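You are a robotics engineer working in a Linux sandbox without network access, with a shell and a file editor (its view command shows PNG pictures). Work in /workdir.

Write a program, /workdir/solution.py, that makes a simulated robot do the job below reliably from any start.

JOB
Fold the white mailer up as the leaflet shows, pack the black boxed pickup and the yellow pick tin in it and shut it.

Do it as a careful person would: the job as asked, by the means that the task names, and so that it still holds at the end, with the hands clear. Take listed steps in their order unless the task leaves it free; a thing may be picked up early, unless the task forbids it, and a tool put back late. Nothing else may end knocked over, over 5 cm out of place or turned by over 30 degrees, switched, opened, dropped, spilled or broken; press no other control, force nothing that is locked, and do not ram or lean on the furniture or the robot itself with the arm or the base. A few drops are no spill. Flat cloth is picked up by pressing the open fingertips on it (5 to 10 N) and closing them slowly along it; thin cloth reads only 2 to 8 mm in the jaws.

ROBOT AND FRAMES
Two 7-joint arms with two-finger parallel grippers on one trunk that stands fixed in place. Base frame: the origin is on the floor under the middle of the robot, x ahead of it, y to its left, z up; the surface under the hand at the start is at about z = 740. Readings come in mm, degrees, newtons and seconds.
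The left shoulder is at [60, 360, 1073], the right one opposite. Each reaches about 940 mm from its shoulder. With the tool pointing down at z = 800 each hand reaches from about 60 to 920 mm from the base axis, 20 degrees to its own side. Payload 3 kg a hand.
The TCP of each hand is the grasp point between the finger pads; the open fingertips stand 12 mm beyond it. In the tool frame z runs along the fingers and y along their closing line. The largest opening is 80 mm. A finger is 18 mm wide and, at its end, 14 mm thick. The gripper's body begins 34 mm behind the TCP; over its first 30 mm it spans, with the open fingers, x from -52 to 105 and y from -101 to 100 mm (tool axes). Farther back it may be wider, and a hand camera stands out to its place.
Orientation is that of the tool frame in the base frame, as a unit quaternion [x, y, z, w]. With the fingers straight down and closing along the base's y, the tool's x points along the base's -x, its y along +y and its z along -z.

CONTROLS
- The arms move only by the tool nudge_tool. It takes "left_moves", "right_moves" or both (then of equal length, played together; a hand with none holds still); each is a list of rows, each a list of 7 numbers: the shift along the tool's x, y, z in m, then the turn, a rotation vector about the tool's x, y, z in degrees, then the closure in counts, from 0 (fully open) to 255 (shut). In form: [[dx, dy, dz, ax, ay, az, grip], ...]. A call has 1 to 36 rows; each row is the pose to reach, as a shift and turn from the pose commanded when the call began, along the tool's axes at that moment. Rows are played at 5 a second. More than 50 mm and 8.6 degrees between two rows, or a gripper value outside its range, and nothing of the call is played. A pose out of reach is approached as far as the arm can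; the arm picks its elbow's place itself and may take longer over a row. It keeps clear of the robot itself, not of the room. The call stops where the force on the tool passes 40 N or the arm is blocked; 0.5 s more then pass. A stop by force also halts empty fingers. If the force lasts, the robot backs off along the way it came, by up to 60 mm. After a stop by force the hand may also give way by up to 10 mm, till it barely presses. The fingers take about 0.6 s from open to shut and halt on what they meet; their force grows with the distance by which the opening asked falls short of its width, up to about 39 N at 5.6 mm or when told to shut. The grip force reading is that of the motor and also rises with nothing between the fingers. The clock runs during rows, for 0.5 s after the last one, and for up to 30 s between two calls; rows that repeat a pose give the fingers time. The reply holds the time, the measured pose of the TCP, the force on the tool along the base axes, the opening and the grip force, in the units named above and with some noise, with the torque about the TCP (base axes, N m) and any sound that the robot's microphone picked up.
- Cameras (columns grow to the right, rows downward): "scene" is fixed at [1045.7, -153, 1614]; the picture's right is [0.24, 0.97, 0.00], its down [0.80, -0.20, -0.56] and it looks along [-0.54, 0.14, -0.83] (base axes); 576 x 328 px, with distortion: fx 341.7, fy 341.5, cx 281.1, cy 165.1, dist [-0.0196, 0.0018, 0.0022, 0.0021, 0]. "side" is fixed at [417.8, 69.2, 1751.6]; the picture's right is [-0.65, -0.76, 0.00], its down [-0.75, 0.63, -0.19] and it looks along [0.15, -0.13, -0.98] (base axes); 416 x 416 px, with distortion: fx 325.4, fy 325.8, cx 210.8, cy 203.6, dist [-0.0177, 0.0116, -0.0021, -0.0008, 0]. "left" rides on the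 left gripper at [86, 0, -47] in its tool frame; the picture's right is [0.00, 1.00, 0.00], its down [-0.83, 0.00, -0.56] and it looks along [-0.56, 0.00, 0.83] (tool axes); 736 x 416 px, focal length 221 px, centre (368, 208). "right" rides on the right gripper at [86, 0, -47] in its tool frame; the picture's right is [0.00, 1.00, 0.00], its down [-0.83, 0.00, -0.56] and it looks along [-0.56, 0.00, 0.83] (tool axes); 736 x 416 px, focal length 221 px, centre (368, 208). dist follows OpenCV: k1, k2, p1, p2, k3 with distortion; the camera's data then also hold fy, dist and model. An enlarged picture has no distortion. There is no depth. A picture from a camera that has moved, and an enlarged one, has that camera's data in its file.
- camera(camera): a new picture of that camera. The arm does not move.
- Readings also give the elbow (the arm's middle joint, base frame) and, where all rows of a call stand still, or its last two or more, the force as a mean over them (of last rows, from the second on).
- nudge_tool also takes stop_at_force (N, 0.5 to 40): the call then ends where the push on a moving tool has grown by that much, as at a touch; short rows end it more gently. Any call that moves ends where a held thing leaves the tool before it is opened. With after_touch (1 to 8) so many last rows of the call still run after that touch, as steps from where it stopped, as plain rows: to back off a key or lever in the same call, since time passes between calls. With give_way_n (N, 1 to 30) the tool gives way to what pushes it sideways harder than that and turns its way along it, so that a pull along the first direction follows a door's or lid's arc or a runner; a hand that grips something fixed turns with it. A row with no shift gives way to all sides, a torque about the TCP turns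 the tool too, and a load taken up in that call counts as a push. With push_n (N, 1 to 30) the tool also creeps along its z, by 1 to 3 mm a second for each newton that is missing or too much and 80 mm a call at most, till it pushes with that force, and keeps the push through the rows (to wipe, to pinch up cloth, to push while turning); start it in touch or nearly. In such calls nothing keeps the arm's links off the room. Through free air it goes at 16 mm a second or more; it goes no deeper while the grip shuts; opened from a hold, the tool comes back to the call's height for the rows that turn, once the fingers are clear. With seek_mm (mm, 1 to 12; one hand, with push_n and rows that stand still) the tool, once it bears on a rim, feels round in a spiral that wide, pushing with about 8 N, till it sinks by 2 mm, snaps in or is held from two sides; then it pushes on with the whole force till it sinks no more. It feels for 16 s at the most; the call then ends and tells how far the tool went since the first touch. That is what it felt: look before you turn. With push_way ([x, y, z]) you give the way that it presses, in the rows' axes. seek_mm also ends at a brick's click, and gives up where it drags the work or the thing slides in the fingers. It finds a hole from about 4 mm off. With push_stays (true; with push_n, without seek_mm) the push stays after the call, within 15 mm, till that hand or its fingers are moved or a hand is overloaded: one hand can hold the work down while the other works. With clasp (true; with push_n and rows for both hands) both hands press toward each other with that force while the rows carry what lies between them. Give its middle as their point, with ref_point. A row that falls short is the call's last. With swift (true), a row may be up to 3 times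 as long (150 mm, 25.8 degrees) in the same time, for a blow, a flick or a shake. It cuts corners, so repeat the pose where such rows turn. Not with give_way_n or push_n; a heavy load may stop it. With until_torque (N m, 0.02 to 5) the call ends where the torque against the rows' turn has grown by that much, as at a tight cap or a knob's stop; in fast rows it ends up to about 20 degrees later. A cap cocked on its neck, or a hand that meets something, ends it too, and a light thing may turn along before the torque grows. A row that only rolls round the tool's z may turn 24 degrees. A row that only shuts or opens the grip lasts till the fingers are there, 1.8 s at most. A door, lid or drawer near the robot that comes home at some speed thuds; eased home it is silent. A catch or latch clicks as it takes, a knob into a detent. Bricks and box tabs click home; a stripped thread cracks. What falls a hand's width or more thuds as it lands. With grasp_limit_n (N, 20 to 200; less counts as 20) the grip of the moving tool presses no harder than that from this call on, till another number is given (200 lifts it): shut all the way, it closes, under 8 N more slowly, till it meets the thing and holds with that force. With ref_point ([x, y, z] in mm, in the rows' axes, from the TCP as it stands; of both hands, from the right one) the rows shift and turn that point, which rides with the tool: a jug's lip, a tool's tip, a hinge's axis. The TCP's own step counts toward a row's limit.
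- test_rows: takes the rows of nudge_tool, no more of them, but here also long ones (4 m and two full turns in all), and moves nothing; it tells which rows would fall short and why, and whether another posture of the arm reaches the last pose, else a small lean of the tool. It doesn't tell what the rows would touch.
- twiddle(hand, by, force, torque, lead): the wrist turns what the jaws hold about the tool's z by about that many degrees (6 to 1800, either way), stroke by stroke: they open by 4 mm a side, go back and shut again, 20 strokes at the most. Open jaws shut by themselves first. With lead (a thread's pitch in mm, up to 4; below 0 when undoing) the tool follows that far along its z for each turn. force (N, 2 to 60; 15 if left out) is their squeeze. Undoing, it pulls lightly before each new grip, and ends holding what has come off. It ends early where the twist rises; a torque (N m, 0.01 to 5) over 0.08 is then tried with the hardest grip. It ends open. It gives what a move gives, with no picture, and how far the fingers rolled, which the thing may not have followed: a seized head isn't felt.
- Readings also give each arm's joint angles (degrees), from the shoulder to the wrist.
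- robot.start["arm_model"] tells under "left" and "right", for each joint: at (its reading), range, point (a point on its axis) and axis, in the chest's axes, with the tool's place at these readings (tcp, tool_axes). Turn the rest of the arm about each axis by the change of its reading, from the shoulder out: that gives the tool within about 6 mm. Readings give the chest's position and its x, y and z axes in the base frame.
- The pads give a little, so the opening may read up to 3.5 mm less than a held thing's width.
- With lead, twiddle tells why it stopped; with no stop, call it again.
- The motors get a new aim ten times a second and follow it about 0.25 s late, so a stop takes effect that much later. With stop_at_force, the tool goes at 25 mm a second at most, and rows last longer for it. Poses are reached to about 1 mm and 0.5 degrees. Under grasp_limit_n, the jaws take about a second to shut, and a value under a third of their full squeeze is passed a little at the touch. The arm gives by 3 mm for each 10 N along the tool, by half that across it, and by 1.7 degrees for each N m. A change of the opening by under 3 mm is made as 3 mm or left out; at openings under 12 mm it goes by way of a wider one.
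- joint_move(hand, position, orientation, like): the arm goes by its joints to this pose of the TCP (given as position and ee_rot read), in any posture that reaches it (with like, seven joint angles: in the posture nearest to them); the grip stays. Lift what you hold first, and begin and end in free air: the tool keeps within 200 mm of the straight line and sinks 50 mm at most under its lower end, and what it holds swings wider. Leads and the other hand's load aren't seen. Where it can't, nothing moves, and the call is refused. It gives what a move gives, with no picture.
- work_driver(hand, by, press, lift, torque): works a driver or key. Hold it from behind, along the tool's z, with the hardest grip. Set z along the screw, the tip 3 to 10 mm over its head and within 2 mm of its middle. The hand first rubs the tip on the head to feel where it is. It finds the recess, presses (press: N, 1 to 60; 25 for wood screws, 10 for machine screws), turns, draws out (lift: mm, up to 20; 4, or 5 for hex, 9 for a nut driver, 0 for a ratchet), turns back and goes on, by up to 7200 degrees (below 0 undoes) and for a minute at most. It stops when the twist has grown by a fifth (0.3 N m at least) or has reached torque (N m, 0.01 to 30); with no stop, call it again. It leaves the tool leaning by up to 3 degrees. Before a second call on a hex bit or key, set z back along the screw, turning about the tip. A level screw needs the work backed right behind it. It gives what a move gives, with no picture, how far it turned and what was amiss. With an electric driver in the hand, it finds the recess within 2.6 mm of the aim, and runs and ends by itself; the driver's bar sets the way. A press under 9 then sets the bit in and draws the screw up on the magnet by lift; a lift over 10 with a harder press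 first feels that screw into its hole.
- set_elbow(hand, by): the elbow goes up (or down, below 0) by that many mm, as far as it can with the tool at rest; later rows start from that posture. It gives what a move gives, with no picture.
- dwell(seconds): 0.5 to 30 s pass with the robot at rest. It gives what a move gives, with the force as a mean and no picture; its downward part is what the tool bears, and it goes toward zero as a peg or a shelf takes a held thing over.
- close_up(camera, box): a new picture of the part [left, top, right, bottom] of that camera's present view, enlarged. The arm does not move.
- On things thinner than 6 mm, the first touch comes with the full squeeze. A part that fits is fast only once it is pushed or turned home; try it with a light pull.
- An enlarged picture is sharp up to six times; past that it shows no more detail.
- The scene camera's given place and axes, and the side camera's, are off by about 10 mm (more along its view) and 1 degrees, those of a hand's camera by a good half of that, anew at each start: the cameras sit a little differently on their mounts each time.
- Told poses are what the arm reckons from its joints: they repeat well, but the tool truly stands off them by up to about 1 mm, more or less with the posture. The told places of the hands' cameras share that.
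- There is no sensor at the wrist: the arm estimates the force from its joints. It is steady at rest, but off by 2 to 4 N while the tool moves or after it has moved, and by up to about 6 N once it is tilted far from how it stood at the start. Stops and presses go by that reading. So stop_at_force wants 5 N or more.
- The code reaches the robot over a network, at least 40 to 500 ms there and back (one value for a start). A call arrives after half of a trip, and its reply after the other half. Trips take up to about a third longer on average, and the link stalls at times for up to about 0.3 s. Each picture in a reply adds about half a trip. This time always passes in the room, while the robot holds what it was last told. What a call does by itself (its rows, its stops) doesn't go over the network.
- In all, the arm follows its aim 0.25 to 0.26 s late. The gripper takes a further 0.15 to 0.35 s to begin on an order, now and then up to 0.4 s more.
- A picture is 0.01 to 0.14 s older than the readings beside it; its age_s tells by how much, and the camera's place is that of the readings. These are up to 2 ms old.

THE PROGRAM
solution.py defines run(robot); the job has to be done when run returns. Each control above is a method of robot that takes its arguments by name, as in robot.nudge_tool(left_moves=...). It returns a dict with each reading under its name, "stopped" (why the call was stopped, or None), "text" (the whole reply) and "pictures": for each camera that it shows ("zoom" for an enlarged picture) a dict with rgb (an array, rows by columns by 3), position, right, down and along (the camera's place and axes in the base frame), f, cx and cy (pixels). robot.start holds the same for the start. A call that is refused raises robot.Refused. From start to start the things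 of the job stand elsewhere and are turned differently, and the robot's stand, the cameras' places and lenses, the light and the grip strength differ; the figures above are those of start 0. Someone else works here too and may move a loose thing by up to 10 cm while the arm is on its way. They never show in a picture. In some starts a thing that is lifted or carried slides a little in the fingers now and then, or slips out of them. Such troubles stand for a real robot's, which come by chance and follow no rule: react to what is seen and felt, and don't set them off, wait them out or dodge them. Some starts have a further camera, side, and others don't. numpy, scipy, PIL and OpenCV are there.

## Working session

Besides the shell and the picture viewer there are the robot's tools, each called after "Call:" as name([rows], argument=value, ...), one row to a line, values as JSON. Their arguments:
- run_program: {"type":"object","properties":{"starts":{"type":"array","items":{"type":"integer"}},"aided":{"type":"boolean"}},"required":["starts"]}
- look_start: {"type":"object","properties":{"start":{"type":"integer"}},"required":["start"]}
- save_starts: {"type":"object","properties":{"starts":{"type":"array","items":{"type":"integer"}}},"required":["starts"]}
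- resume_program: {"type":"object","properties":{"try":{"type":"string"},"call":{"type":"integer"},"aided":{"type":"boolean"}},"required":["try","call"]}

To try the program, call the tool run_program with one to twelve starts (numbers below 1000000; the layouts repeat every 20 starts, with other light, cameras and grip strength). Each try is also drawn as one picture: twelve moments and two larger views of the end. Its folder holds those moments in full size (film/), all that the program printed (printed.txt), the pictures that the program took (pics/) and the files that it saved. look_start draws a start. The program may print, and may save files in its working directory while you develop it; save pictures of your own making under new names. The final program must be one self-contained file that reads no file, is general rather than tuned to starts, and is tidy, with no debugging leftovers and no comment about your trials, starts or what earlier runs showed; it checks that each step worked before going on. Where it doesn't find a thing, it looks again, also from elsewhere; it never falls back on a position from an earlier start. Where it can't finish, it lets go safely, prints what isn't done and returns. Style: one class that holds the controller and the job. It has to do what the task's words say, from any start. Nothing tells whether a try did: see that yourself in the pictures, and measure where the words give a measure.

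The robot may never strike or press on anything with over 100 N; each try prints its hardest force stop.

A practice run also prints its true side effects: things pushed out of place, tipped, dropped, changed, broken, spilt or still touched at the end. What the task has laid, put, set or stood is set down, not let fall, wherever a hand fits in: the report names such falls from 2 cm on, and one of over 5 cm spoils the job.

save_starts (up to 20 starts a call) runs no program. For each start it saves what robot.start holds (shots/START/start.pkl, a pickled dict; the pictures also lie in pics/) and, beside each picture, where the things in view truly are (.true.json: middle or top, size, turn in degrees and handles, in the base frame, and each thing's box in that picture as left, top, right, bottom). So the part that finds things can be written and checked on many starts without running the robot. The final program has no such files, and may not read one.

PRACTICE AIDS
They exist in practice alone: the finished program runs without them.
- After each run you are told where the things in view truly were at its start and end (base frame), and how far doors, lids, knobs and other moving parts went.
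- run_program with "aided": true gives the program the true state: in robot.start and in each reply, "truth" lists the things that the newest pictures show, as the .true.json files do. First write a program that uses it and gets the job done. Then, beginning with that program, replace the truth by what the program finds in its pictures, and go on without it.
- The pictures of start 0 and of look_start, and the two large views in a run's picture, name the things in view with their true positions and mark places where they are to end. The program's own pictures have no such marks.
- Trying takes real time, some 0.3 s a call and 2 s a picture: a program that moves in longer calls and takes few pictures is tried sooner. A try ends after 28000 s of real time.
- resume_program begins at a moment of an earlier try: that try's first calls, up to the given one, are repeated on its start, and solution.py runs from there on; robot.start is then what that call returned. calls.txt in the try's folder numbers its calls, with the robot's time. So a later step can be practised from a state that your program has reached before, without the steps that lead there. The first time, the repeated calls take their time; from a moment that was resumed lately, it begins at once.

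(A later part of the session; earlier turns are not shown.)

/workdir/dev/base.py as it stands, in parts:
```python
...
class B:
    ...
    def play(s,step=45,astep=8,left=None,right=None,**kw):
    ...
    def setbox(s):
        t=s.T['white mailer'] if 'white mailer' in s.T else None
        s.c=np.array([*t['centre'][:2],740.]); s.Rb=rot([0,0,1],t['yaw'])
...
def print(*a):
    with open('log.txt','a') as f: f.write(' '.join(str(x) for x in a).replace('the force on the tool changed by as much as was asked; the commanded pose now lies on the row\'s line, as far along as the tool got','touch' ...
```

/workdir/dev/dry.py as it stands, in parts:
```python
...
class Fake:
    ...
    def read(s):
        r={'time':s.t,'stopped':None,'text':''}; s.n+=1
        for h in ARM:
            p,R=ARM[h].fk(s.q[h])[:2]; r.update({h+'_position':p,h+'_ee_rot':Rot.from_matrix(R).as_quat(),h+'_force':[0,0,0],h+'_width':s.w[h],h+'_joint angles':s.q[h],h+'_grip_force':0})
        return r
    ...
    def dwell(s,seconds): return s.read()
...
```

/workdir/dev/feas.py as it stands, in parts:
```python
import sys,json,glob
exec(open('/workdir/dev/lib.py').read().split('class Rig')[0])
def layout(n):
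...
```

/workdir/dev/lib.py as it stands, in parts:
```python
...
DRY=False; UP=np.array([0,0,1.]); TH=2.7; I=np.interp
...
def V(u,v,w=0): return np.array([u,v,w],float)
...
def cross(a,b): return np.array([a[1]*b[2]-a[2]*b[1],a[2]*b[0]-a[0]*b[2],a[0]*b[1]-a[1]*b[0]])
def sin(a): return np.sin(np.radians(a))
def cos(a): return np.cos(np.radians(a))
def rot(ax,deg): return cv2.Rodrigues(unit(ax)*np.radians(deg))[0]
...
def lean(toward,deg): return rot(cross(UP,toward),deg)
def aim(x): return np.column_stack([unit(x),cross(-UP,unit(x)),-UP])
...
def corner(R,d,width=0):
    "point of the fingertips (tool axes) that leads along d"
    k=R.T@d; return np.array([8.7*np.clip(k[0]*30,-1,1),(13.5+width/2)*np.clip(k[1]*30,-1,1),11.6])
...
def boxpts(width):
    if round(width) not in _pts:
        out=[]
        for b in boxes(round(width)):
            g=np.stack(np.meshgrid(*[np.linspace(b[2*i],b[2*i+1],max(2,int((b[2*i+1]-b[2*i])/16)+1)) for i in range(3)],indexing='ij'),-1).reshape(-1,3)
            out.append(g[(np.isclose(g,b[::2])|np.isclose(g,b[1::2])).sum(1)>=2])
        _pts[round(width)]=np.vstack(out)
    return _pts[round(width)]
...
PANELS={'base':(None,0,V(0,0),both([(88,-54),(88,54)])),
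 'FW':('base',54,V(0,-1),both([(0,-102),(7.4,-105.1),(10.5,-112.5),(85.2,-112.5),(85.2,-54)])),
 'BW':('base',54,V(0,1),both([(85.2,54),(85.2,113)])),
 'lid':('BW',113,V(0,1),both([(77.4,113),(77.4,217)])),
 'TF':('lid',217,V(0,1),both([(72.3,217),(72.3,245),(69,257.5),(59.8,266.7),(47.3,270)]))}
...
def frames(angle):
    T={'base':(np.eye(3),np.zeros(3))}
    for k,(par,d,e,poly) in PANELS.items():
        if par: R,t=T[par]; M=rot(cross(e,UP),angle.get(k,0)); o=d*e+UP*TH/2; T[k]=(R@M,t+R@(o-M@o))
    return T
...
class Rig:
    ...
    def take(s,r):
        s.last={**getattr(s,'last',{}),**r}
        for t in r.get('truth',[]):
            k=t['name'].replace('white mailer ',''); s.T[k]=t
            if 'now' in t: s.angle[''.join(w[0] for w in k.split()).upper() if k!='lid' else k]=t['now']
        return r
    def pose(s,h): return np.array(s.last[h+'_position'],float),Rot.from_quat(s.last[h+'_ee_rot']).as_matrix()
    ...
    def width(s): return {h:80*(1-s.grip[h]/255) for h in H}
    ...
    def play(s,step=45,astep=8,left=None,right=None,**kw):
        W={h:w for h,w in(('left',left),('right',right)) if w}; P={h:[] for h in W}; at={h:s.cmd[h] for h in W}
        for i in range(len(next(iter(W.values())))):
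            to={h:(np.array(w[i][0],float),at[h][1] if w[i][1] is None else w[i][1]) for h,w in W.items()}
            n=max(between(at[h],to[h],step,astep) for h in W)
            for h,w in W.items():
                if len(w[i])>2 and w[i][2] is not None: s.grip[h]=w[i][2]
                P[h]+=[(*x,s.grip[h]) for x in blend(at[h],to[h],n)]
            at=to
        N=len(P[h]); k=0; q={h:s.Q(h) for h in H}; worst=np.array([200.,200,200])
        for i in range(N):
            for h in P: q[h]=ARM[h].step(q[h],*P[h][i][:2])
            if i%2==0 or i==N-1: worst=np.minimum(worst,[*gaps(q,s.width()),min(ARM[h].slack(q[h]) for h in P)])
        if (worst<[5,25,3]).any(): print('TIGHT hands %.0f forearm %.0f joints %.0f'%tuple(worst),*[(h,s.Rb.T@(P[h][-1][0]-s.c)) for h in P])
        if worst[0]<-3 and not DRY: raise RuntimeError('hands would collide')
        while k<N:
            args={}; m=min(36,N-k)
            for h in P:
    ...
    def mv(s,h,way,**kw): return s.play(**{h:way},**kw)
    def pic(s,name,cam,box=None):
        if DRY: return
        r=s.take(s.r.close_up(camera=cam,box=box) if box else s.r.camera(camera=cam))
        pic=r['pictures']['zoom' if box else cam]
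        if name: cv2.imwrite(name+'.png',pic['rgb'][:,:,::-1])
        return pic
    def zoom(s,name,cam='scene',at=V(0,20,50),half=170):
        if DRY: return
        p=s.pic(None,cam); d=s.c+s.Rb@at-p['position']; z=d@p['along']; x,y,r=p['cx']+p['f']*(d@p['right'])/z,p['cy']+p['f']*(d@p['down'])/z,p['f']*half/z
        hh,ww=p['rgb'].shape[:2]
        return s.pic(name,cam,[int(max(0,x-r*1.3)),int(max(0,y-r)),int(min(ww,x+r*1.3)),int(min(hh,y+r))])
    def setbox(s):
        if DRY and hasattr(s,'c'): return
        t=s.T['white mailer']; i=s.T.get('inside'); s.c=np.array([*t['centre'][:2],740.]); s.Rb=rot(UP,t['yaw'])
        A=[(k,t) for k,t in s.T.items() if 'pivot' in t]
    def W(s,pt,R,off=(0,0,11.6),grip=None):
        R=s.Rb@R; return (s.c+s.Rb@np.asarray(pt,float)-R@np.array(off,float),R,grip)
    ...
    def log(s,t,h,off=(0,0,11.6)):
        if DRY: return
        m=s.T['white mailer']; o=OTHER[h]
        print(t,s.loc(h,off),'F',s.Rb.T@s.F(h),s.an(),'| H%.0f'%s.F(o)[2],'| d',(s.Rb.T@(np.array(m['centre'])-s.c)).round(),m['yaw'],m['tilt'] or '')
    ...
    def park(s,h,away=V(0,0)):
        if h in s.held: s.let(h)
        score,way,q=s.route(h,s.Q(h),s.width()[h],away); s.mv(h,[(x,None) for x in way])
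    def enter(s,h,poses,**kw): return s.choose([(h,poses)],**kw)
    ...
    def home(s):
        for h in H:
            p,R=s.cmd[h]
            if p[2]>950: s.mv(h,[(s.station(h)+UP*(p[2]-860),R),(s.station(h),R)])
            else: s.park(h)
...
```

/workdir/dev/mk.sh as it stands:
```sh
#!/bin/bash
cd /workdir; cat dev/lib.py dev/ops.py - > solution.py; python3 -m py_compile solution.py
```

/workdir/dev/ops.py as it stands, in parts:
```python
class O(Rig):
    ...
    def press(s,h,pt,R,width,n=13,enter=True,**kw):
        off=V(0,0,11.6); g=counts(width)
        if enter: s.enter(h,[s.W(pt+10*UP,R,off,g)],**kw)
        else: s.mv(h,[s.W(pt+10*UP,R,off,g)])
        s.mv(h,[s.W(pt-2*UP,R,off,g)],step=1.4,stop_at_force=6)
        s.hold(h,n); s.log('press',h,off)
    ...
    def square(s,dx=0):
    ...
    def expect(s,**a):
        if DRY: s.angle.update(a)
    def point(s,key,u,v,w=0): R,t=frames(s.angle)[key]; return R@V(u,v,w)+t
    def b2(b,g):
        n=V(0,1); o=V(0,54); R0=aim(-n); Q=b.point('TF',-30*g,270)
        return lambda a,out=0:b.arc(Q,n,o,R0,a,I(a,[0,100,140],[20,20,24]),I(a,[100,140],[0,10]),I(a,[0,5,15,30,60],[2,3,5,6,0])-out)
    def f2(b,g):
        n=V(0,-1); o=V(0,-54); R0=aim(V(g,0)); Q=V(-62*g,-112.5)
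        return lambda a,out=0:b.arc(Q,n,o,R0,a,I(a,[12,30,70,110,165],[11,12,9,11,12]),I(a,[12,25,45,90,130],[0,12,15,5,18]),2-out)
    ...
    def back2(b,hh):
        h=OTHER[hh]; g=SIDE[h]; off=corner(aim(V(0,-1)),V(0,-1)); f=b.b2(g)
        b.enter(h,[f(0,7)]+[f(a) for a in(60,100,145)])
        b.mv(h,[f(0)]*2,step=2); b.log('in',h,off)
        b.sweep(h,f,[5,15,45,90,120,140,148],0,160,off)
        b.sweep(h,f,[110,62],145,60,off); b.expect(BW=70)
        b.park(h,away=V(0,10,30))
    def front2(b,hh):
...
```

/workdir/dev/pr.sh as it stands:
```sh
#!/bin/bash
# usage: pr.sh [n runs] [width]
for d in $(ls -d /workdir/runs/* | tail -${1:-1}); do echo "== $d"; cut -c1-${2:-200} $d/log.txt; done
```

```bash
cd /workdir; cut -c1-220 runs/060_start6/log.txt; tail -22 runs/060_start6/solution.py; tail -12 solution.py; cut -c1-200 runs/061_start1/log.txt | head
```

```text
square [428.5 -20.  740. ] [54. 57. 63. 72. 81. 88. 95.] near 306 far 717
enter 1 left mark 44 slack 29 sw 18
enter 2 right mark 45 slack 28 sw 23
drag [170.4   1.1   1.6] F [1.4 1.2 7.9]  | H9 | d [4. 1. 2.] -89.0 
enter 3 right mark 43 slack 42 sw 25
curl TF g1 dw3.6 F5 stops 0 rest 0.3
curl TF g10 dw1.8 F17 top TF=30 g3 stops 0 rest 9.5
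enter 1 right mark 43 slack 28 sw 17
curl FW g14 dw0.3 F23 top TF=9.5 g0 stops 1 rest 0.0
curl FW g11 dw0.3 F24 top TF=9.5 g0 stops 1 rest 0.1
curl FW g14 dw0.6 F19 top TF=9.5 g0 stops 0 rest 0.0
curl FW g10 dw0.3 F21 top FW=0.5 TF=9.5 g0 stops 1 rest 0.5
curl FW g11 dw0.3 F20 top TF=9.5 g0 stops 0 rest 0.0
curl FW g10 dw0.0 F28 top TF=9.5 g0 stops 1 rest 0.2
enter 0 left mark 45 slack 31 sw 19
curl LIW g13 dw0.3 F22 top LIW=29 LWT=5.2 TF=9.5 g11 stops 0 rest 10.5
enter 3 right mark 45 slack 28 sw 17
curl RIW g12 dw0.6 F23 top LIW=10 RIW=29 RWT=3.6 TF=9.5 g10 stops 0 rest 10.5
# side_hold
enter 0 left mark 58 slack 31 sw 24
press [-188.2    0.1    3.3] F [-1.1 -4.5 15.2] LIW=3.9 LOW=-0.5 LWT=-3.5 RIW=10 TF=9.5 | H-1 | d [0. 0. 2.] -90.0 
# back2
enter 0 right mark 43 slack 31 sw 23
in [-29.1 268.2   2.9] F [ 0.6  2.1 -1.3] LIW=3.9 LOW=-0.5 LWT=-3.5 RIW=10 TF=9.9 | H15 | d [0. 0. 2.] -90.0 
arc5 [-28.5 267.1   8.4] F [ 1.5  4.  -1.8] LIW=3.9 LOW=-0.5 LWT=-3.5 RIW=10 TF=13 lid=1.1 | H16 | d [-0. -1.  2.] -90.0 
arc15 [-28.  258.2  44.7] F [ 1.3  3.9 -0.8] BW=3.3 LIW=3.4 LWT=-3.8 RIW=10 TF=23 lid=7.2 | H16 | d [-0. -1.  2.] -90.0 
arc45 [-29.5 198.2 140. ] F [-1.1  0.3 -1.6] BW=16 LFE=0.8 LIW=3.9 LWT=-3.4 RIW=10 TF=21 lid=32 | H16 | d [-0. -1.  4.] -90.0 1
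arc90 [-29.6  46.2 197.1] F [-0.1 -0.6 -0.9] BW=5.8 LFE=0.8 LIW=4.3 LOW=-1.2 LWT=-3.5 RIW=10 TF=11 lid=12 | H16 | d [-0. -1.  2.] -90.0 
arc120 [-29.9 -48.9 165.6] F [-0.8 -1.2 -1.6] BW=5.8 LFE=0.8 LIW=4.3 LOW=-1.2 LWT=-3.5 RIW=10 ROW=0.5 TF=11 lid=12 | H16 | d [-0. -1.  2.] -90.0 
arc140 [-30.  -97.8 118.5] F [-0.5 -0.3  0. ] BW=5.8 LFE=0.8 LIW=4.3 LOW=-1.2 LWT=-3.5 RIW=10 ROW=0.5 TF=11 lid=12 | H16 | d [0. 0. 2.] -90.0 
arc148 [ -29.7 -112.9   96.6] F [-0.6 -0.8  0.3] BW=5.8 LFE=0.8 LIW=4.3 LOW=-1.2 LWT=-3.5 RIW=10 ROW=0.5 TF=11 lid=12 | H15 | d [0. 0. 2.] -90.0 
arc110 [-30.1 -19.6 181.6] F [ 0.2 -1.4 -0.7] BW=5.8 LFE=0.8 LIW=4.3 LOW=-1.2 LWT=-3.5 RIW=10 ROW=0.5 TF=11 lid=12 | H15 | d [0. 0. 2.] -90.0 
arc62 [-29.9 148.3 175.1] F [ 1.  -1.5 -0.4] BW=5.8 LFE=0.8 LIW=4.3 LOW=-1.2 LWT=-3.5 RIW=10 ROW=0.5 TF=11 lid=12 | H16 | d [0. 0. 2.] -90.0 
# front2
enter 0 right mark 42 slack 39 sw 19
in [ -62.1 -110.2    2.7] F [-0.  -1.3 -0.2] BW=5.8 LFE=0.8 LIW=4.3 LOW=-1.2 LWT=-3.5 RIW=10 ROW=0.5 TF=11 lid=12 | H16 | d [0. 0. 2.] -90.0 
arc20 [ -62.  -106.     8.4] F [-0.8 -1.1 -0.9] BW=5.8 LFE=0.8 LIW=4.3 LOW=-1.2 LWT=-3.5 RIW=10 ROW=0.5 TF=11 lid=12 | H15 | d [0. 0. 2.] -90.0 
arc30 [ -62.  -100.8   17.3] F [-0.7 -1.5 -1.9] BW=5.8 LFE=0.8 LIW=4.3 LOW=-1.2 LWT=-3.5 RIW=10 ROW=0.5 TF=11 lid=12 | H16 | d [0. 0. 2.] -90.0 
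arc48 [-61.5 -89.8  34.3] F [-0.7  0.1 -1.5] BW=5.8 LFE=0.8 LIW=4.3 LOW=-1.2 LWT=-3.5 RIW=10 ROW=0.5 TF=11 lid=12 | H16 | d [0. 0. 2.] -90.0 
arc90 [-62.5 -53.6  50.4] F [-0.5  0.  -0.2] BW=5.8 LFE=0.8 LIW=4.3 LOW=-1.2 LWT=-3.4 RIW=10 ROW=0.5 TF=11 lid=12 | H16 | d [ 1. -0.  2.] -90.0 
arc130 [-61.8 -23.4  37.8] F [-1.1 -0.9 -0.7] BW=5.8 LFE=0.8 LIW=4.3 LOW=-1.2 LWT=-3.4 RIW=10 ROW=0.5 TF=11 lid=12 | H16 | d [ 1. -0.  2.] -90.0 
arc50 [-61.7 -88.1  36. ] F [-0.3  0.5 -0.6] BW=5.8 LFE=0.8 LIW=4.3 LOW=-1.2 LWT=-3.4 RIW=10 ROW=0.5 TF=11 lid=12 | H15 | d [ 1. -0.  2.] -90.0 
arc130 [-62.1 -24.   37.6] F [-0.9 -0.6 -1. ] BW=5.8 LFE=0.8 LIW=4.3 LOW=-1.2 LWT=-3.4 RIW=10 ROW=0.5 TF=11 lid=12 | H15 | d [ 1. -0.  2.] -90.0 
arc50 [-61.7 -88.5  36.1] F [-0.6  0.  -0.5] BW=5.8 LFE=0.8 LIW=4.3 LOW=-1.2 LWT=-3.4 RIW=10 ROW=0.5 TF=11 lid=12 | H16 | d [ 1. -0.  2.] -90.0 
arc140 [-62.1 -17.9  31. ] F [-0.9 -0.7  0.1] BW=5.8 LFE=0.8 LIW=4.2 LOW=-1.2 LWT=-3.4 RIW=10 ROW=0.5 TF=11 lid=12 | H15 | d [ 1. -0.  2.] -90.0 
arc50 [-61.9 -88.2  36.4] F [ 0.1 -0.2 -0.8] BW=5.8 LFE=0.8 LIW=4.2 LOW=-1.2 LWT=-3.4 RIW=10 ROW=0.5 TF=11 lid=12 | H15 | d [ 1. -0.  2.] -90.0 
arc148 [-62.1 -14.6  25.5] F [-0.  -1.   0.1] BW=5.8 LFE=0.8 LIW=4.2 LOW=-1.2 LWT=-3.4 RIW=10 ROW=0.5 TF=11 lid=12 | H15 | d [ 1. -0.  2.] -90.0 
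arc50 [-62.  -88.6  36.4] F [ 0.3 -0.7 -1.1] BW=5.8 LFE=0.8 LIW=4.2 LOW=-1.2 LWT=-3.4 RIW=10 ROW=0.5 TF=11 lid=12 | H15 | d [ 1. -0.  2.] -90.0 
        g=SIDE[hh]; f=b.b2(-g)
        b.press(hh,V(188*g,0,TH),aim(V(g,0)),68,n=15,partner=[[f(a) for a in(0,60,100,145)],[b.f2(-g)(a) for a in(12,90,140)]])
    def back2(b,hh):
        h=OTHER[hh]; g=SIDE[h]; off=corner(aim(V(0,-1)),V(0,-1)); f=b.b2(g)
        b.enter(h,[f(0,7)]+[f(a) for a in(60,100,145)])
        b.mv(h,[f(0)]*2,step=2); b.log('in',h,off)
        b.sweep(h,f,[5,15,45,90,120,140,148],0,160,off)
        b.sweep(h,f,[110,62],145,60,off); b.expect(BW=70)
        b.park(h,away=V(0,10,30))
    def front2(b,hh):
        h=OTHER[hh]; g=SIDE[h]; n=V(0,-1); off=corner(aim(V(g,0)),-n); f=b.f2(g); a0=b.angle['FW']
        b.enter(h,[f(a0,7)]+[f(a) for a in(90,140)])
        b.mv(h,[f(a0)]*2,step=2); b.log('in',h,off)
        b.sweep(h,f,[20,30,48,90,130,50],a0,58,off)
        b.sweep(h,f,[130],50,58,off); b.take(b.r.dwell(seconds=10)); b.sweep(h,f,[50],130,58,off)
        b.sweep(h,f,[140,50,148,50],50,58,off); b.expect(FW=75)
        b.park(h,away=V(0,-10))
def run(robot):
    b=O(robot); b.setbox(); b.home(); hh='left'
    b.square(10); b.pic(None,'scene'); b.setbox(); b.curls()
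    for f in(b.side_hold,b.back2,b.front2): print('#',f.__name__); f(hh)
    b.park(hh); b.zoom('end')
    def front2(b,hh):
        h=OTHER[hh]; g=SIDE[h]; n=V(0,-1); off=corner(aim(V(g,0)),-n); f=b.f2(g); a0=b.angle['FW']
        b.enter(h,[f(a0,7)]+[f(a) for a in(90,140)])
        b.mv(h,[f(a0)]*2,step=2); b.log('in',h,off)
        b.sweep(h,f,[20,30,48,90,130,50],a0,58,off)
        b.sweep(h,f,[130],50,58,off); b.take(b.r.dwell(seconds=10)); b.sweep(h,f,[50],130,58,off)
        b.sweep(h,f,[140,50,148,50],50,58,off); b.expect(FW=75)
        b.park(h,away=V(0,-10))
def run(robot):
    b=O(robot); b.setbox(); b.home(); b.probe=(5,9,12,14,16,18,20)
    b.square(25); b.pic(None,'scene'); b.setbox()
    b.curl('FW',V(40,-54),V(0,-1),58.5,26)
square [424.3   0.  740. ] [36. 35. 38. 47. 60. 75. 61.] near 287 far 678
enter 1 left mark 44 slack 20 sw 24
enter 2 right mark 43 slack 28 sw 17
STOP stopped in row 3 (left hand): the force on the tool passed its limit at 56 N (the readings are from after the 
```

```bash
cd /workdir; ls runs/060_start6; wc -l runs/060_start6/calls.txt; head -5 runs/060_start6/calls.txt | cut -c1-200; grep -n joint_move runs/060_start6/calls.txt | cut -c1-160
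```

```text
calls.txt
end.png
film
film.png
log.txt
pics
printed.txt
solution.py
157 runs/060_start6/calls.txt
1 2.0 s nudge_tool
2 4.3 s nudge_tool
3 8.8 s joint_move
4 12.4 s nudge_tool
5 14.7 s nudge_tool
3:3 8.8 s joint_move
6:6 17.3 s joint_move
14:14 38.0 s joint_move
35:35 80.2 s joint_move
94:94 199.9 s joint_move
107:107 229.5 s joint_move
120:120 257.8 s joint_move
124:124 265.9 s joint_move
137:137 303.5 s joint_move
```

```bash
cd /workdir
python3 - <<'EOF'
s=open('/workdir/dev/ops.py').read()
i=s.index('    def b2(b,g):'); j=s.index('    def f2(b,g):')
s=s[:i]+'''    def swing(b,key,u):
        "poses of a finger that turns the lid and all that hangs on it about the crease of key"
        rest={k:b.angle.get(k,0) for k in('BW','lid','TF')}; n=V(0,1); R0=aim(-n); off=corner(R0,-n); a0=rest['BW'] if key=='BW' else 0
        def f(a,out=0,load=None):
            k=np.clip((a-a0)/14.4,0,1) if load is None else load
            links=[(108,a),(59,rest['BW']+11*k)] if key=='FW' else [(59,a)]
            E=V(u,-54 if key=='FW' else 54,TH/2); t=0
            for L,x in links+[(104,rest['lid']+10.5*k),(53,rest['TF']+3.5*k)]: t+=x; E=E+L*V(0,cos(t),sin(t))
            d=V(0,cos(t),sin(t)); lam=min(I(E[2],[12,40,90],[0,18,35]),I(t,[75,120],[35,0])); R=lean(n,lam)@R0; up=-R[:,2]
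            pt=E-I(E[2],[30,90],[14,22])*(up if t<90-lam else d)-TH/2*cross(V(1,0),d)*(t>90-lam)+(out-I(E[2],[30,90],[2,0]))*n
            return b.W(pt+up*max(0,2.2+17.4*sin(lam)-pt[2]),R,off,255)
        return f
    def stroke(b,h,f,stops,a0,off,**kw):
        for a in stops:
            b.mv(h,[f(x,**kw) for x in np.linspace(a0,a,int(abs(a-a0)/(0.7 if a0<5 else 2))+2)[1:]]+[f(a,**kw)]*2); a0=a
            b.log('arc%d'%a,h,off)
    def front1(b,hh):
        h=OTHER[hh]; g=SIDE[h]; off=corner(aim(V(0,-1)),V(0,-1)); f=b.swing('FW',30*g)
        b.press(hh,V(-35*g,-72,TH),aim(V(0,-1)),50,n=13,partner=[[f(a) for a in(0,8,20,45)]])
        b.enter(h,[f(0,7)]+[f(a) for a in(8,20,45)])
        b.mv(h,[f(0)]*2,step=2); b.log('in',h,off)
        b.stroke(h,f,[3,8,15,30,45],0,off); b.stroke(h,f,[25,8],45,off,load=0.3); b.expect(FW=20)
        b.park(h,away=V(0,25,10)); b.park(hh)
'''+s[j:]
s=s.replace("g=SIDE[hh]; f=b.b2(-g)","g=SIDE[hh]; f=b.swing('BW',30*g); a0=b.angle.get('BW',0)").replace("[[f(a) for a in(0,60,100,145)]","[[f(a) for a in(a0,20,60,100,140)]")
i=s.index('    def back2(b,hh):'); j=s.index('    def front2(b,hh):')
s=s[:i]+'''    def back2(b,hh):
        h=OTHER[hh]; g=SIDE[h]; off=corner(aim(V(0,-1)),V(0,-1)); f=b.swing('BW',-30*g); a0=b.angle.get('BW',0)
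        b.enter(h,[f(a0,7)]+[f(a) for a in(20,60,100,140)])
        b.mv(h,[f(a0)]*2,step=2); b.log('in',h,off)
        b.stroke(h,f,[a0+4,a0+10,a0+20,45,90,120,135],a0,off)
        b.stroke(h,f,[60],135,off,load=0); b.stroke(h,f,[135],60,off); b.take(b.r.dwell(seconds=10)); b.stroke(h,f,[60],135,off,load=0); b.expect(BW=70)
        b.park(h,away=V(0,10,30))
'''+s[j:]
open('/workdir/dev/ops.py','w').write(s)
EOF
sh dev/mk.sh <<'EOF'
def run(robot):
    b=O(robot); b.pic(None,'scene'); b.setbox(); hh='left'
    if DRY: b.home(); b.square(10); b.expect(TF=9.5)
    for f in(b.front1,b.side_hold,b.back2,b.front2): print('#',f.__name__); f(hh)
    b.park(hh); b.zoom('end')
EOF
Q=enter N=999 python3 dev/dry.py 6 19 5
```

```text
6 t=50 calls=17 
   enter 1 left mark 44 slack 29 sw 18 
   enter 2 right mark 45 slack 28 sw 23 
   enter 0 left mark -88 slack 29 sw 22 
   FAIL no posture 4
19 t=215 calls=71 
   enter 0 left mark 43 slack 25 sw 15 
   enter 1 right mark 26 slack 13 sw 17 
   enter 0 left mark 54 slack 28 sw 12 
   enter 0 right mark 44 slack 50 sw 17 
   enter 0 left mark 22 slack 27 sw 17 
   enter 0 right mark 9 slack 9 sw 64 
   enter 0 right mark 34 slack 17 sw 38 
   POSTURE [ -8.  33.  55. 157. -96.  32.  46.] [-17.  41.  62. 157. -99.  40.  44.] 
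   ROUTE right 4 [ -62.  -104.2   43.9] 
   TIGHT hands 42 forearm 134 joints 2 ('right', array([300., 150., 120.])) 10
5 t=60 calls=18 
   enter 0 left mark 44 slack 31 sw 16 
   enter 2 right mark 43 slack 34 sw 25 
   enter 0 left mark -87 slack 40 sw 21 
   FAIL no posture 4
```

```bash
cd /workdir
python3 - <<'EOF'
s=open('/workdir/dev/ops.py').read()
i=s.index('    def swing(b,key,u):'); j=s.index('    def f2(b,g):')
s=s[:i]+'''    def chain(b,key):
        "a point on the tuck and the tuck's slope, with the crease of key at a and the others strained"
        rest={k:b.angle.get(k,0) for k in('BW','lid','TF')}; a0=rest['BW'] if key=='BW' else 0
        def f(a,u,along,load=1):
            k=np.clip((a-a0)/14.4,0,load)
            links=[(108,a),(59,rest['BW']+10.5*k),(104,rest['lid']+8.3*k)] if key=='FW' else [(59,a),(104,rest['lid']+11*k)]
            E=V(u,-54 if key=='FW' else 54,TH/2); t=0
            for L,x in links+[(along,rest['TF']+2*k)]: t+=x; E=E+L*V(0,cos(t),sin(t))
            return E,t
        return f
    def hook(b,key,g,az):
        n=V(g*cos(az),sin(az)); R0=aim(-n); off=corner(R0,-n); side=cross(UP,n)*g; at=b.chain(key); a0=b.angle.get('BW',0) if key=='BW' else 0
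        def pose(E,lam,over,out=0):
            R=lean(n,lam)@R0; pt=E+over*R[:,2]+out*n+13.5*side
            return b.W(pt,R,off,255)
        E=at(a0,72*g,30)[0]; start=[]; over=E[2]-1.6
        for lam,out in((0,7),(0,2),(0,-1),(5,-1.5),(12,-1.5),(20,-1.5),(28,-1),(35,0)):
            start.append(pose(V(E[0],E[1],1.6+17.4*sin(lam)+over*cos(lam)),lam,over,out))
        def f(a,load=1):
            E,t=at(a,72*g,I(a-a0,[2,8],[30,18]),load); o=I(a-a0,[2,5],[over,18])
            return pose(E+UP*max(0,1.6+17.4*sin(35)+o*cos(35)-E[2]),35,o)
        return start,f,off,a0
    def stroke(b,h,f,stops,a0,off,**kw):
        for a in stops:
            b.mv(h,[f(x,**kw) for x in np.linspace(a0,a,int(abs(a-a0)/(0.5 if a0<5 else 2))+2)[1:]]+[f(a,**kw)]*2); a0=a
            b.log('arc%d'%a,h,off)
    def swing(b,key,top,hh):
        h=OTHER[hh]; g=SIDE[h]; start,f,off,a0=b.hook(key,g,b.az); way=[start[0],start[-1]]+[f(a) for a in(20,top/2+10,top)]
        b.press(hh,V(-35*g,-72 if key=='FW' else -30,TH),aim(V(0,-1)),50,n=13,partner=[way])
        b.enter(h,way)
        b.mv(h,start[:3]+start[2:3],step=2); b.log('in',h,off)
        b.mv(h,start[3:]+start[-1:],step=2,astep=2.5); b.log('lean',h,off)
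        b.stroke(h,f,[a0+5,a0+15,top/2+10,top],a0+2,off); b.stroke(h,f,[top*0.45],top,off,load=0); b.expect(**{key:top*.55-3})
        if key=='FW': b.stroke(h,f,[6],top*.45,off,load=0)
        b.park(h,away=V(30*g,0,0)); b.park(hh)
    az=15
    def front1(b,hh): b.swing('FW',45,hh)
    def back1(b,hh): b.swing('BW',75,hh)
    def b2(b,g):
        at=b.chain('BW'); n=V(0,1); R0=aim(-n); off=corner(R0,-n)
        def f(a,load=1,out=0):
            E,t=at(a,-30*g,53,load); d=V(0,cos(t),sin(t))
            return b.W(E-24*(UP if t<90 else d)+out*n,R0,off,255)
        return f
'''+s[j:]
s=s.replace("g=SIDE[hh]; f=b.swing('BW',30*g); a0","g=SIDE[hh]; f=b.b2(-g); a0").replace("in(a0,20,60,100,140)]","in(a0,70,100,140)]")
i=s.index('    def back2(b,hh):'); j=s.index('    def front2(b,hh):')
s=s[:i]+'''    def back2(b,hh):
        h=OTHER[hh]; g=SIDE[h]; off=corner(aim(V(0,-1)),V(0,-1)); f=b.b2(g); a0=b.angle.get('BW',0)
        b.enter(h,[f(a0,out=12)]+[f(a) for a in(70,100,140)]); b.log('in',h,off)
        b.stroke(h,f,[a0+15,90,120,135],a0,off)
        b.stroke(h,f,[60],135,off,load=0); b.stroke(h,f,[135],60,off); b.take(b.r.dwell(seconds=10)); b.stroke(h,f,[60],135,off,load=0); b.expect(BW=70)
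        b.park(h,away=V(0,10,30))
'''+s[j:]
open('/workdir/dev/ops.py','w').write(s)
EOF
sh dev/mk.sh <<'EOF'
def run(robot):
    b=O(robot); b.pic(None,'scene'); b.setbox(); hh='left'
    if DRY: b.home(); b.square(10); b.expect(TF=9.5)
    for f in(b.front1,b.back1,b.side_hold,b.back2,b.front2): print('#',f.__name__); f(hh)
    b.park(hh); b.zoom('end')
EOF
Q=enter N=999 python3 dev/dry.py 6 19 5
```

```text
6 t=252 calls=83 
   enter 1 left mark 44 slack 29 sw 18 
   enter 2 right mark 45 slack 28 sw 23 
   enter 0 left mark 54 slack 29 sw 22 
   enter 0 right mark 42 slack 22 sw 0 
   enter 0 left mark 55 slack 38 sw 19 
   enter 0 right mark 42 slack 22 sw 0 
   enter 0 left mark 58 slack 28 sw 18 
   enter 0 right mark 42 slack 29 sw 25 
   enter 0 right mark 42 slack 38 sw 22 9
19 t=256 calls=83 
   enter 0 left mark 43 slack 25 sw 15 
   enter 1 right mark 26 slack 13 sw 17 
   enter 0 left mark 53 slack 28 sw 12 
   enter 0 right mark 43 slack 28 sw 0 
   enter 0 left mark 53 slack 23 sw 22 
   enter 0 right mark 43 slack 21 sw 0 
   enter 0 left mark 23 slack 27 sw 17 
   enter 0 right mark 11 slack 10 sw 73 
   enter 0 right mark 31 slack 17 sw 35 
   POSTURE [ -4.  30.  52. 157. -96.  29.  48.] [-14.  38.  61. 157. -99.  39.  46.] 
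   ROUTE right 4 [ -62.  -104.2   43.9] 
   TIGHT hands 42 forearm 134 joints 2 ('right', array([300., 150., 120.])) 12
5 t=262 calls=84 
   enter 0 left mark 44 slack 31 sw 16 
   enter 2 right mark 43 slack 34 sw 25 
   enter 0 left mark 55 slack 40 sw 21 
   enter 0 right mark 43 slack 19 sw 7 
   enter 0 left mark 55 slack 45 sw 23 
   enter 0 right mark 43 slack 19 sw 7 
   enter 0 left mark 57 slack 39 sw 30 
   enter 0 right mark 42 slack 36 sw 15 
   enter 0 right mark 42 slack 44 sw 26 9
```

Call:
resume_program(try="060_start6", call=119, aided=true)

```text
start 6: the program crashed; ended at 360 s after 40 calls; force stops 5, the hardest at 99 N; side effects: mailer left inner is still touched; picture: runs/062_start6/film.png
truly, at the start (base frame, mm): white mailer middle [446.0, -60.0, 741.0], turned -70.0 degrees; black boxed pickup middle [505.0, 352.0, 749.0], turned -18.0 degrees; white mailer inside top [450.0, -59.0, 743.0], turned -70.0 degrees; yellow pick tin middle [467.0, -352.0, 748.0], turned -100.0 degrees; white mailer right inner wall middle [510.0, -232.0, 741.0], turned to 0.0 degrees (shut 90.0, open 0.0); white mailer right wall top middle [498.0, -202.0, 741.0], turned to 0.0 degrees (shut 90.0, open 0.0); white mailer left lid wing middle [568.0, 89.0, 741.0], turned to 0.0 degrees (shut 90.0, open 0.0); white mailer right outer wall middle [487.0, -171.0, 741.0], turned to -0.0 degrees (shut 90.0, open 0.0); white mailer right back ear middle [561.0, -134.0, 741.0], turned to 0.0 degrees (shut 90.0, open 0.0); white mailer left back ear middle [486.0, 70.0, 741.0], turned to 0.0 degrees (shut 90.0, open 0.0); white mailer right front ear middle [407.0, -191.0, 741.0], turned to -0.0 degrees (shut 90.0, open 0.0); white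 mailer lid middle [602.0, -3.0, 741.0], turned to -0.0 degrees (shut 90.0, open 0.0); white mailer tuck flap middle [675.0, 24.0, 741.0], turned to -0.0 degrees (shut 90.0, open 0.0); white mailer right lid wing middle [636.0, -96.0, 741.0], turned to 0.0 degrees (shut 90.0, open 0.0); white mailer back wall middle [525.0, -31.0, 741.0], turned to -0.0 degrees (shut 90.0, open 0.0); white mailer left outer wall middle [406.0, 50.0, 741.0], turned to -0.0 degrees (shut 90.0, open 0.0)
truly, at the end (base frame, mm): white mailer middle [444.0, -19.0, 742.0], turned -89.0 degrees; black boxed pickup middle [505.0, 352.0, 749.0], turned -18.0 degrees; white mailer inside top [448.0, -19.0, 744.0], turned -89.0 degrees; yellow pick tin middle [467.0, -352.0, 748.0], turned -100.0 degrees; white mailer left inner wall middle [440.0, 164.0, 741.0], turned to 3.9 degrees (shut 90.0, open 0.0); white mailer left wall top middle [441.0, 132.0, 742.0], turned to -3.5 degrees (shut 90.0, open 0.0); white mailer tuck flap middle [687.0, -14.0, 746.0], turned to 9.9 degrees (shut 90.0, open 0.0); white mailer left outer wall middle [442.0, 99.0, 742.0], turned to -0.6 degrees (shut 90.0, open 0.0); white mailer left back ear middle [524.0, 91.0, 742.0], turned to 0.0 degrees (shut 90.0, open 0.0); white mailer left front ear middle [360.0, 88.0, 742.0], turned to 0.0 degrees (shut 90.0, open 0.0); white mailer lid middle [609.0, -16.0, 742.0], turned to -0.0 degrees (shut 90.0, open 0.0); white mailer left lid wing middle [608.0, 83.0, 742.0], turned to 0.0 degrees (shut 90.0, open 0.0); mailer leaflet middle [877.0, -47.0, 873.0], turned -84.0 degrees; white mailer right lid wing middle [612.0, -114.0, 742.0], turned to 0.1 degrees (shut 90.0, open 0.0); white mailer back wall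 middle [527.0, -17.0, 742.0], turned to -0.0 degrees (shut 90.0, open 0.0); white mailer front wall middle [361.0, -21.0, 742.0], turned to 0.0 degrees (shut 90.0, open 0.0)
truly, parts that move: white mailer right inner wall turns from 90 (shut) to 0 (open) degrees: 0 at the start, 0 to 29 on the way, 10.5 at the end; white mailer right wall top turns from 90 (shut) to 0 (open) degrees: 0 at the start, -0.3 to 3.6 on the way, -0.2 at the end; white mailer left lid wing turns from 90 (shut) to 0 (open) degrees: 0 at the start, 0 to 0 on the way, 0 at the end; white mailer right outer wall turns from 90 (shut) to 0 (open) degrees: -0 at the start, -0.1 to -0 on the way, 0 at the end; white mailer right back ear turns from 90 (shut) to 0 (open) degrees: 0 at the start, 0 to 0 on the way, 0 at the end; white mailer left back ear turns from 90 (shut) to 0 (open) degrees: 0 at the start, 0 to 0 on the way, 0 at the end; white mailer right front ear turns from 90 (shut) to 0 (open) degrees: -0 at the start, -0 to -0 on the way, 0 at the end; white mailer lid turns from 90 (shut) to 0 (open) degrees: -0 at the start, -0 to 0.3 on the way, -0 at the end
Traceback (most recent call last):
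  File "solution.py", line 441, in run
    for f in(b.front1,b.back1,b.side_hold,b.back2,b.front2): print('#',f.__name__); f(hh)
                                                                                    ~^^^^
  File "solution.py", line 426, in back2
    b.enter(h,[f(a0,out=12)]+[f(a) for a in(70,100,140)]); b.log('in',h,off)
    ~~~~~~~^^^^^^^^^^^^^^^^^^^^^^^^^^^^^^^^^^^^^^^^^^^^^^
  File "solution.py", line 258, in enter
    def enter(s,h,poses,**kw): return s.choose([(h,poses)],**kw)
                                      ~~~~~~~~^^^^^^^^^^^^^^^^^^
  File "solution.py", line 277, in choose
    s.cmd[h]=(way[-1],R); s.mv(h,[(x,R,g) for x in way[-2::-1]+[p]])
                          ~~~~^^^^^^^^^^^^^^^^^^^^^^^^^^^^^^^^^^^^^^
  File "solution.py", line 207, in mv
    def mv(s,h,way,**kw): return s.play(**{h:way},**kw)
                                 ~~~~~~^^^^^^^^^^^^^^^^
  File "solution.py", line 203, in play
    if not kw.get('stop_at_force') and not s.soft: raise RuntimeError('stop')
                                                   ^^^^^^^^^^^^^^^^^^^^^^^^^^
RuntimeError: stop
```

```bash
cd /workdir; sh dev/pr.sh 1 200
```

```text
== /workdir/runs/062_start6
# front1
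enter 0 left mark 54 slack 30 sw 23
press [-35.  -72.2   3.6] F [-2.2 -3.3 14.2] LIW=10 RIW=10 | H0 | d [0. 0. 2.] -90.0 
enter 0 right mark 42 slack 22 sw 0
in [ 68.8 260.7   2.1] F [ 1.3  0.5 -0.6] LIW=10 RIW=10 TF=9.4 | H14 | d [0. 0. 2.] -90.0 
lean [ 68.6 260.5  12.6] F [ 0.2 -2.3  1.6] LIW=10 RIW=10 TF=9.9 | H13 | d [-1.  1.  2.] -89.0 
arc5 [ 58.8 247.4  31.3] F [ 1.3 -0.2 -1.1] LIW=10 RIW=10 TF=9.9 | H13 | d [-1.  1.  2.] -89.0 
arc15 [ 58.7 214.5 108.7] F [ 1.   0.3 -2. ] LIW=10 RIW=10 TF=9.9 | H13 | d [-1.  1.  2.] -89.0 
arc32 [ 58.4 165.9 180.6] F [ 0.4  0.9 -1.7] LIW=10 RIW=10 TF=9.9 | H13 | d [-1.  1.  2.] -89.0 
arc45 [ 59.2 119.4 221.5] F [-0.7  0.8 -1.4] LIW=10 RIW=10 TF=9.9 | H13 | d [-1.  1.  2.] -89.0 
arc20 [ 58.2 227.5  86.4] F [ 1.6 -2.1  0.6] LIW=10 RIW=10 TF=9.9 | H13 | d [-1.  1.  2.] -89.0 
arc6 [ 58.3 247.6  17.5] F [ 1.2 -0.3 -1.1] LIW=10 RIW=10 TF=9.9 | H13 | d [0. 1. 2.] -89.0 
# back1
enter 0 left mark 55 slack 40 sw 20
press [-34.8 -29.8   3.5] F [-2.8 -5.4 12.8] LIW=10 RIW=10 TF=9.9 | H-1 | d [0. 1. 1.] -89.0 
enter 0 right mark 42 slack 22 sw -0
in [ 67.9 259.    1.6] F [-0.1  0.5 -0.6] LIW=10 RIW=10 TF=9.9 | H12 | d [0. 1. 1.] -89.0 
lean [ 66.2 259.   12.1] F [ 0.1 -0.7 -1. ] LIW=10 RIW=10 TF=9.9 | H14 | d [-1.  2.  1.] -89.0 
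arc5 [ 58.3 248.4  16.5] F [ 0.9  0.5 -0.7] LIW=10 RIW=10 TF=9.9 | H11 | d [-1.  2.  1.] -89.0 
arc15 [ 58.6 228.5  59. ] F [ 0.6  0.2 -1.9] LIW=10 RIW=10 TF=9.9 | H12 | d [-1.  2.  1.] -89.0 
arc47 [ 58.7 164.1 135.6] F [ 1.   0.2 -0.8] LIW=10 RIW=10 TF=9.9 | H14 | d [-1.  2.  1.] -89.0 
arc75 [ 58.5  83.9 165.1] F [ 1.  -0.1 -1.3] LIW=10 RIW=10 TF=9.9 | H12 | d [-1.  2.  1.] -89.0 
arc33 [ 58.8 212.3  90.1] F [ 0.2 -0.5 -0.1] LIW=10 RIW=10 TF=9.9 | H12 | d [0. 2. 1.] -89.0 
# side_hold
enter 0 left mark 57 slack 31 sw 24
press [-188.2    0.     3.7] F [-1.9 -4.9 14.5] LIW=3.9 LOW=-0.5 LWT=-3.5 RIW=10 TF=9.9 | H-2 | d [0. 2. 2.] -89.0 
# back2
enter 0 right mark 43 slack 27 sw 24
STOP stopped in row 14 (right hand): the force on the tool passed its limit at 99 N (the readings are from after th
```

```bash
cd /workdir
python3 - <<'EOF'
import json
for t in json.load(open('/workdir/shots/8/pics/000_scene.true.json'))['things'][:7]: print(t)
EOF
ls shots/8/pics
```

```text
{'name': 'white mailer', 'centre': [393.0, -78.0, 741.0], 'size': [176.0, 108.0, 3.0], 'yaw': -94.0, 'tilt': 0, 'foot_top_z': [740.0, 743.0], 'box': [257, 158, 325, 194]}
{'name': 'black boxed pickup', 'centre': [467.0, 215.0, 749.0], 'size': [88.0, 40.0, 18.0], 'yaw': 5.0, 'tilt': 0, 'foot_top_z': [740.0, 758.0], 'box': [380, 158, 410, 187]}
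{'name': 'white mailer inside', 'top': [397.0, -78.0, 743.0], 'size': [132.0, 81.0], 'yaw': -94.0}
{'name': 'yellow pick tin', 'centre': [498.0, -447.0, 748.0], 'size': [49.0, 49.0, 16.0], 'yaw': -68.0, 'tilt': 0, 'foot_top_z': [740.0, 756.0], 'box': [149, 223, 171, 242]}
{'name': 'white mailer left back ear', 'centre': [482.0, 25.0, 741.0], 'handles': [[479.0, 43.0, 741.0]], 'moves': 'turns', 'axis': [1.0, -0.07, 0.0], 'pivot': [482.0, 1.0, 741.0], 'now': 0.0, 'shut_open': [90.0, 0.0], 'box': [324, 183, 345, 200]}
{'name': 'white mailer left inner wall', 'centre': [405.0, 105.0, 741.0], 'handles': [[406.0, 126.0, 741.0]], 'moves': 'turns', 'axis': [1.0, -0.07, 0.0], 'pivot': [403.0, 76.0, 741.0], 'now': 0.0, 'shut_open': [90.0, 0.0], 'box': [336, 153, 365, 181]}
{'name': 'white mailer right inner wall', 'centre': [380.0, -261.0, 741.0], 'handles': [[379.0, -282.0, 741.0]], 'moves': 'turns', 'axis': [-1.0, 0.07, 0.0], 'pivot': [382.0, -232.0, 741.0], 'now': 0.0, 'shut_open': [90.0, 0.0], 'box': [215, 170, 239, 200]}
000_left.json
000_left.png
000_left.true.json
000_right.json
000_right.png
000_right.true.json
000_scene.json
000_scene.png
000_scene.true.json
000_side.json
000_side.png
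000_side.true.json
```

```bash
cd /workdir; python3 - <<'EOF'
s=open('/workdir/dev/lib.py').read()
s=s.replace("""        for t in r.get('truth',[]):
            k=t['name'].replace('white mailer ',''); s.T[k]=t
            if 'now' in t: s.angle[''.join(w[0] for w in k.split()).upper() if k!='lid' else k]=t['now']
""","""        if r.get('truth'): s.pivots={}
        for t in r.get('truth',[]):
            k=t['name'].replace('white mailer ',''); s.T[k]=t
            if 'now' in t: k=''.join(w[0] for w in k.split()).upper() if k!='lid' else k; s.angle[k]=t['now']; s.pivots[k]=t['pivot']
""")
s=s.replace("""        A=[(k,t) for k,t in s.T.items() if 'pivot' in t]
""","""        T=frames(s.angle); A=[V(0,0)]; B=[s.c]
        for k,p in s.pivots.items():
            par,d,e,_=PANELS[k]
            if k[1:]!='LW': A.append(T[par][0]@(d*e+V(0,{'FE':-83.5,'BE':83.5}.get(k[1:],0),TH/2))+T[par][1]); B.append(p)
        if len(A)>5 and not t['tilt']:
            A=np.array(A)@[1,1j,0]; B=np.array(B)@[1,1j,0]; z=np.vdot(A-A.mean(),B-B.mean()); z/=abs(z); c=B.mean()-z*A.mean()
            s.c=V(c.real,c.imag,740); s.Rb=rot(UP,np.degrees(np.angle(z)))
""")
s=s.replace("""        N=len(P[h]); k=0;""","""        low=min((boxpts(s.width()[h])@R[2]).min()+p[2] for h in P for p,R,g in P[h])-740
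        if low<(-14 if step<=3 or 'push_n' in kw else min(0.5,min((boxpts(s.width()[h])@s.cmd[h][1][2]).min()+s.cmd[h][0][2]-740.1 for h in P))): raise RuntimeError('too low %.1f'%low)
        N=len(P[h]); k=0;""")
open('/workdir/dev/lib.py','w').write(s)
s=open('/workdir/dev/ops.py').read()
s=s.replace("((0,7),(0,2),(0,-1),(5,-1.5),(12,-1.5),(20,-1.5),(28,-1),(35,0))","((0,7),(0,0),(0,-5),(5,-5.5),(12,-5.5),(20,-5.5),(28,-5),(35,-4))")
s=s.replace("o*cos(35)-E[2]),35,o)","o*cos(35)-E[2]),35,o,I(a-a0,[2,5],[-4,-1]))")
s=s.replace("b.mv(h,start[3:]+start[-1:],step=2,astep=2.5); b.log('lean',h,off)","""for x in start[3:]: b.mv(h,[x]*2,step=2,astep=2.5); b.log('lean',h,off)
        if not DRY and b.angle.get('lid',0)<0.3: raise RuntimeError('no hook')""")
s=s.replace("h=OTHER[hh]; g=SIDE[h]; start,f,off,a0=b.hook","b.pic(None,'scene'); b.setbox(); h=OTHER[hh]; g=SIDE[h]; start,f,off,a0=b.hook")
s=s.replace("g=SIDE[hh]; f=b.b2(-g); a0","b.pic(None,'scene'); b.setbox(); g=SIDE[hh]; f=b.b2(-g); a0")
open('/workdir/dev/ops.py','w').write(s)
EOF
sh dev/mk.sh <<'EOF'
def run(robot):
    b=O(robot); b.pic(None,'scene'); b.setbox(); hh='left'
    if DRY: b.home(); b.square(10); b.expect(TF=9.5)
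    for f in(b.front1,b.back1,b.side_hold,b.back2,b.front2): print('#',f.__name__); f(hh)
    b.park(hh); b.zoom('end')
EOF
Q=xx N=999 python3 dev/dry.py 6
```

```text
6 t=260 calls=91 0
```

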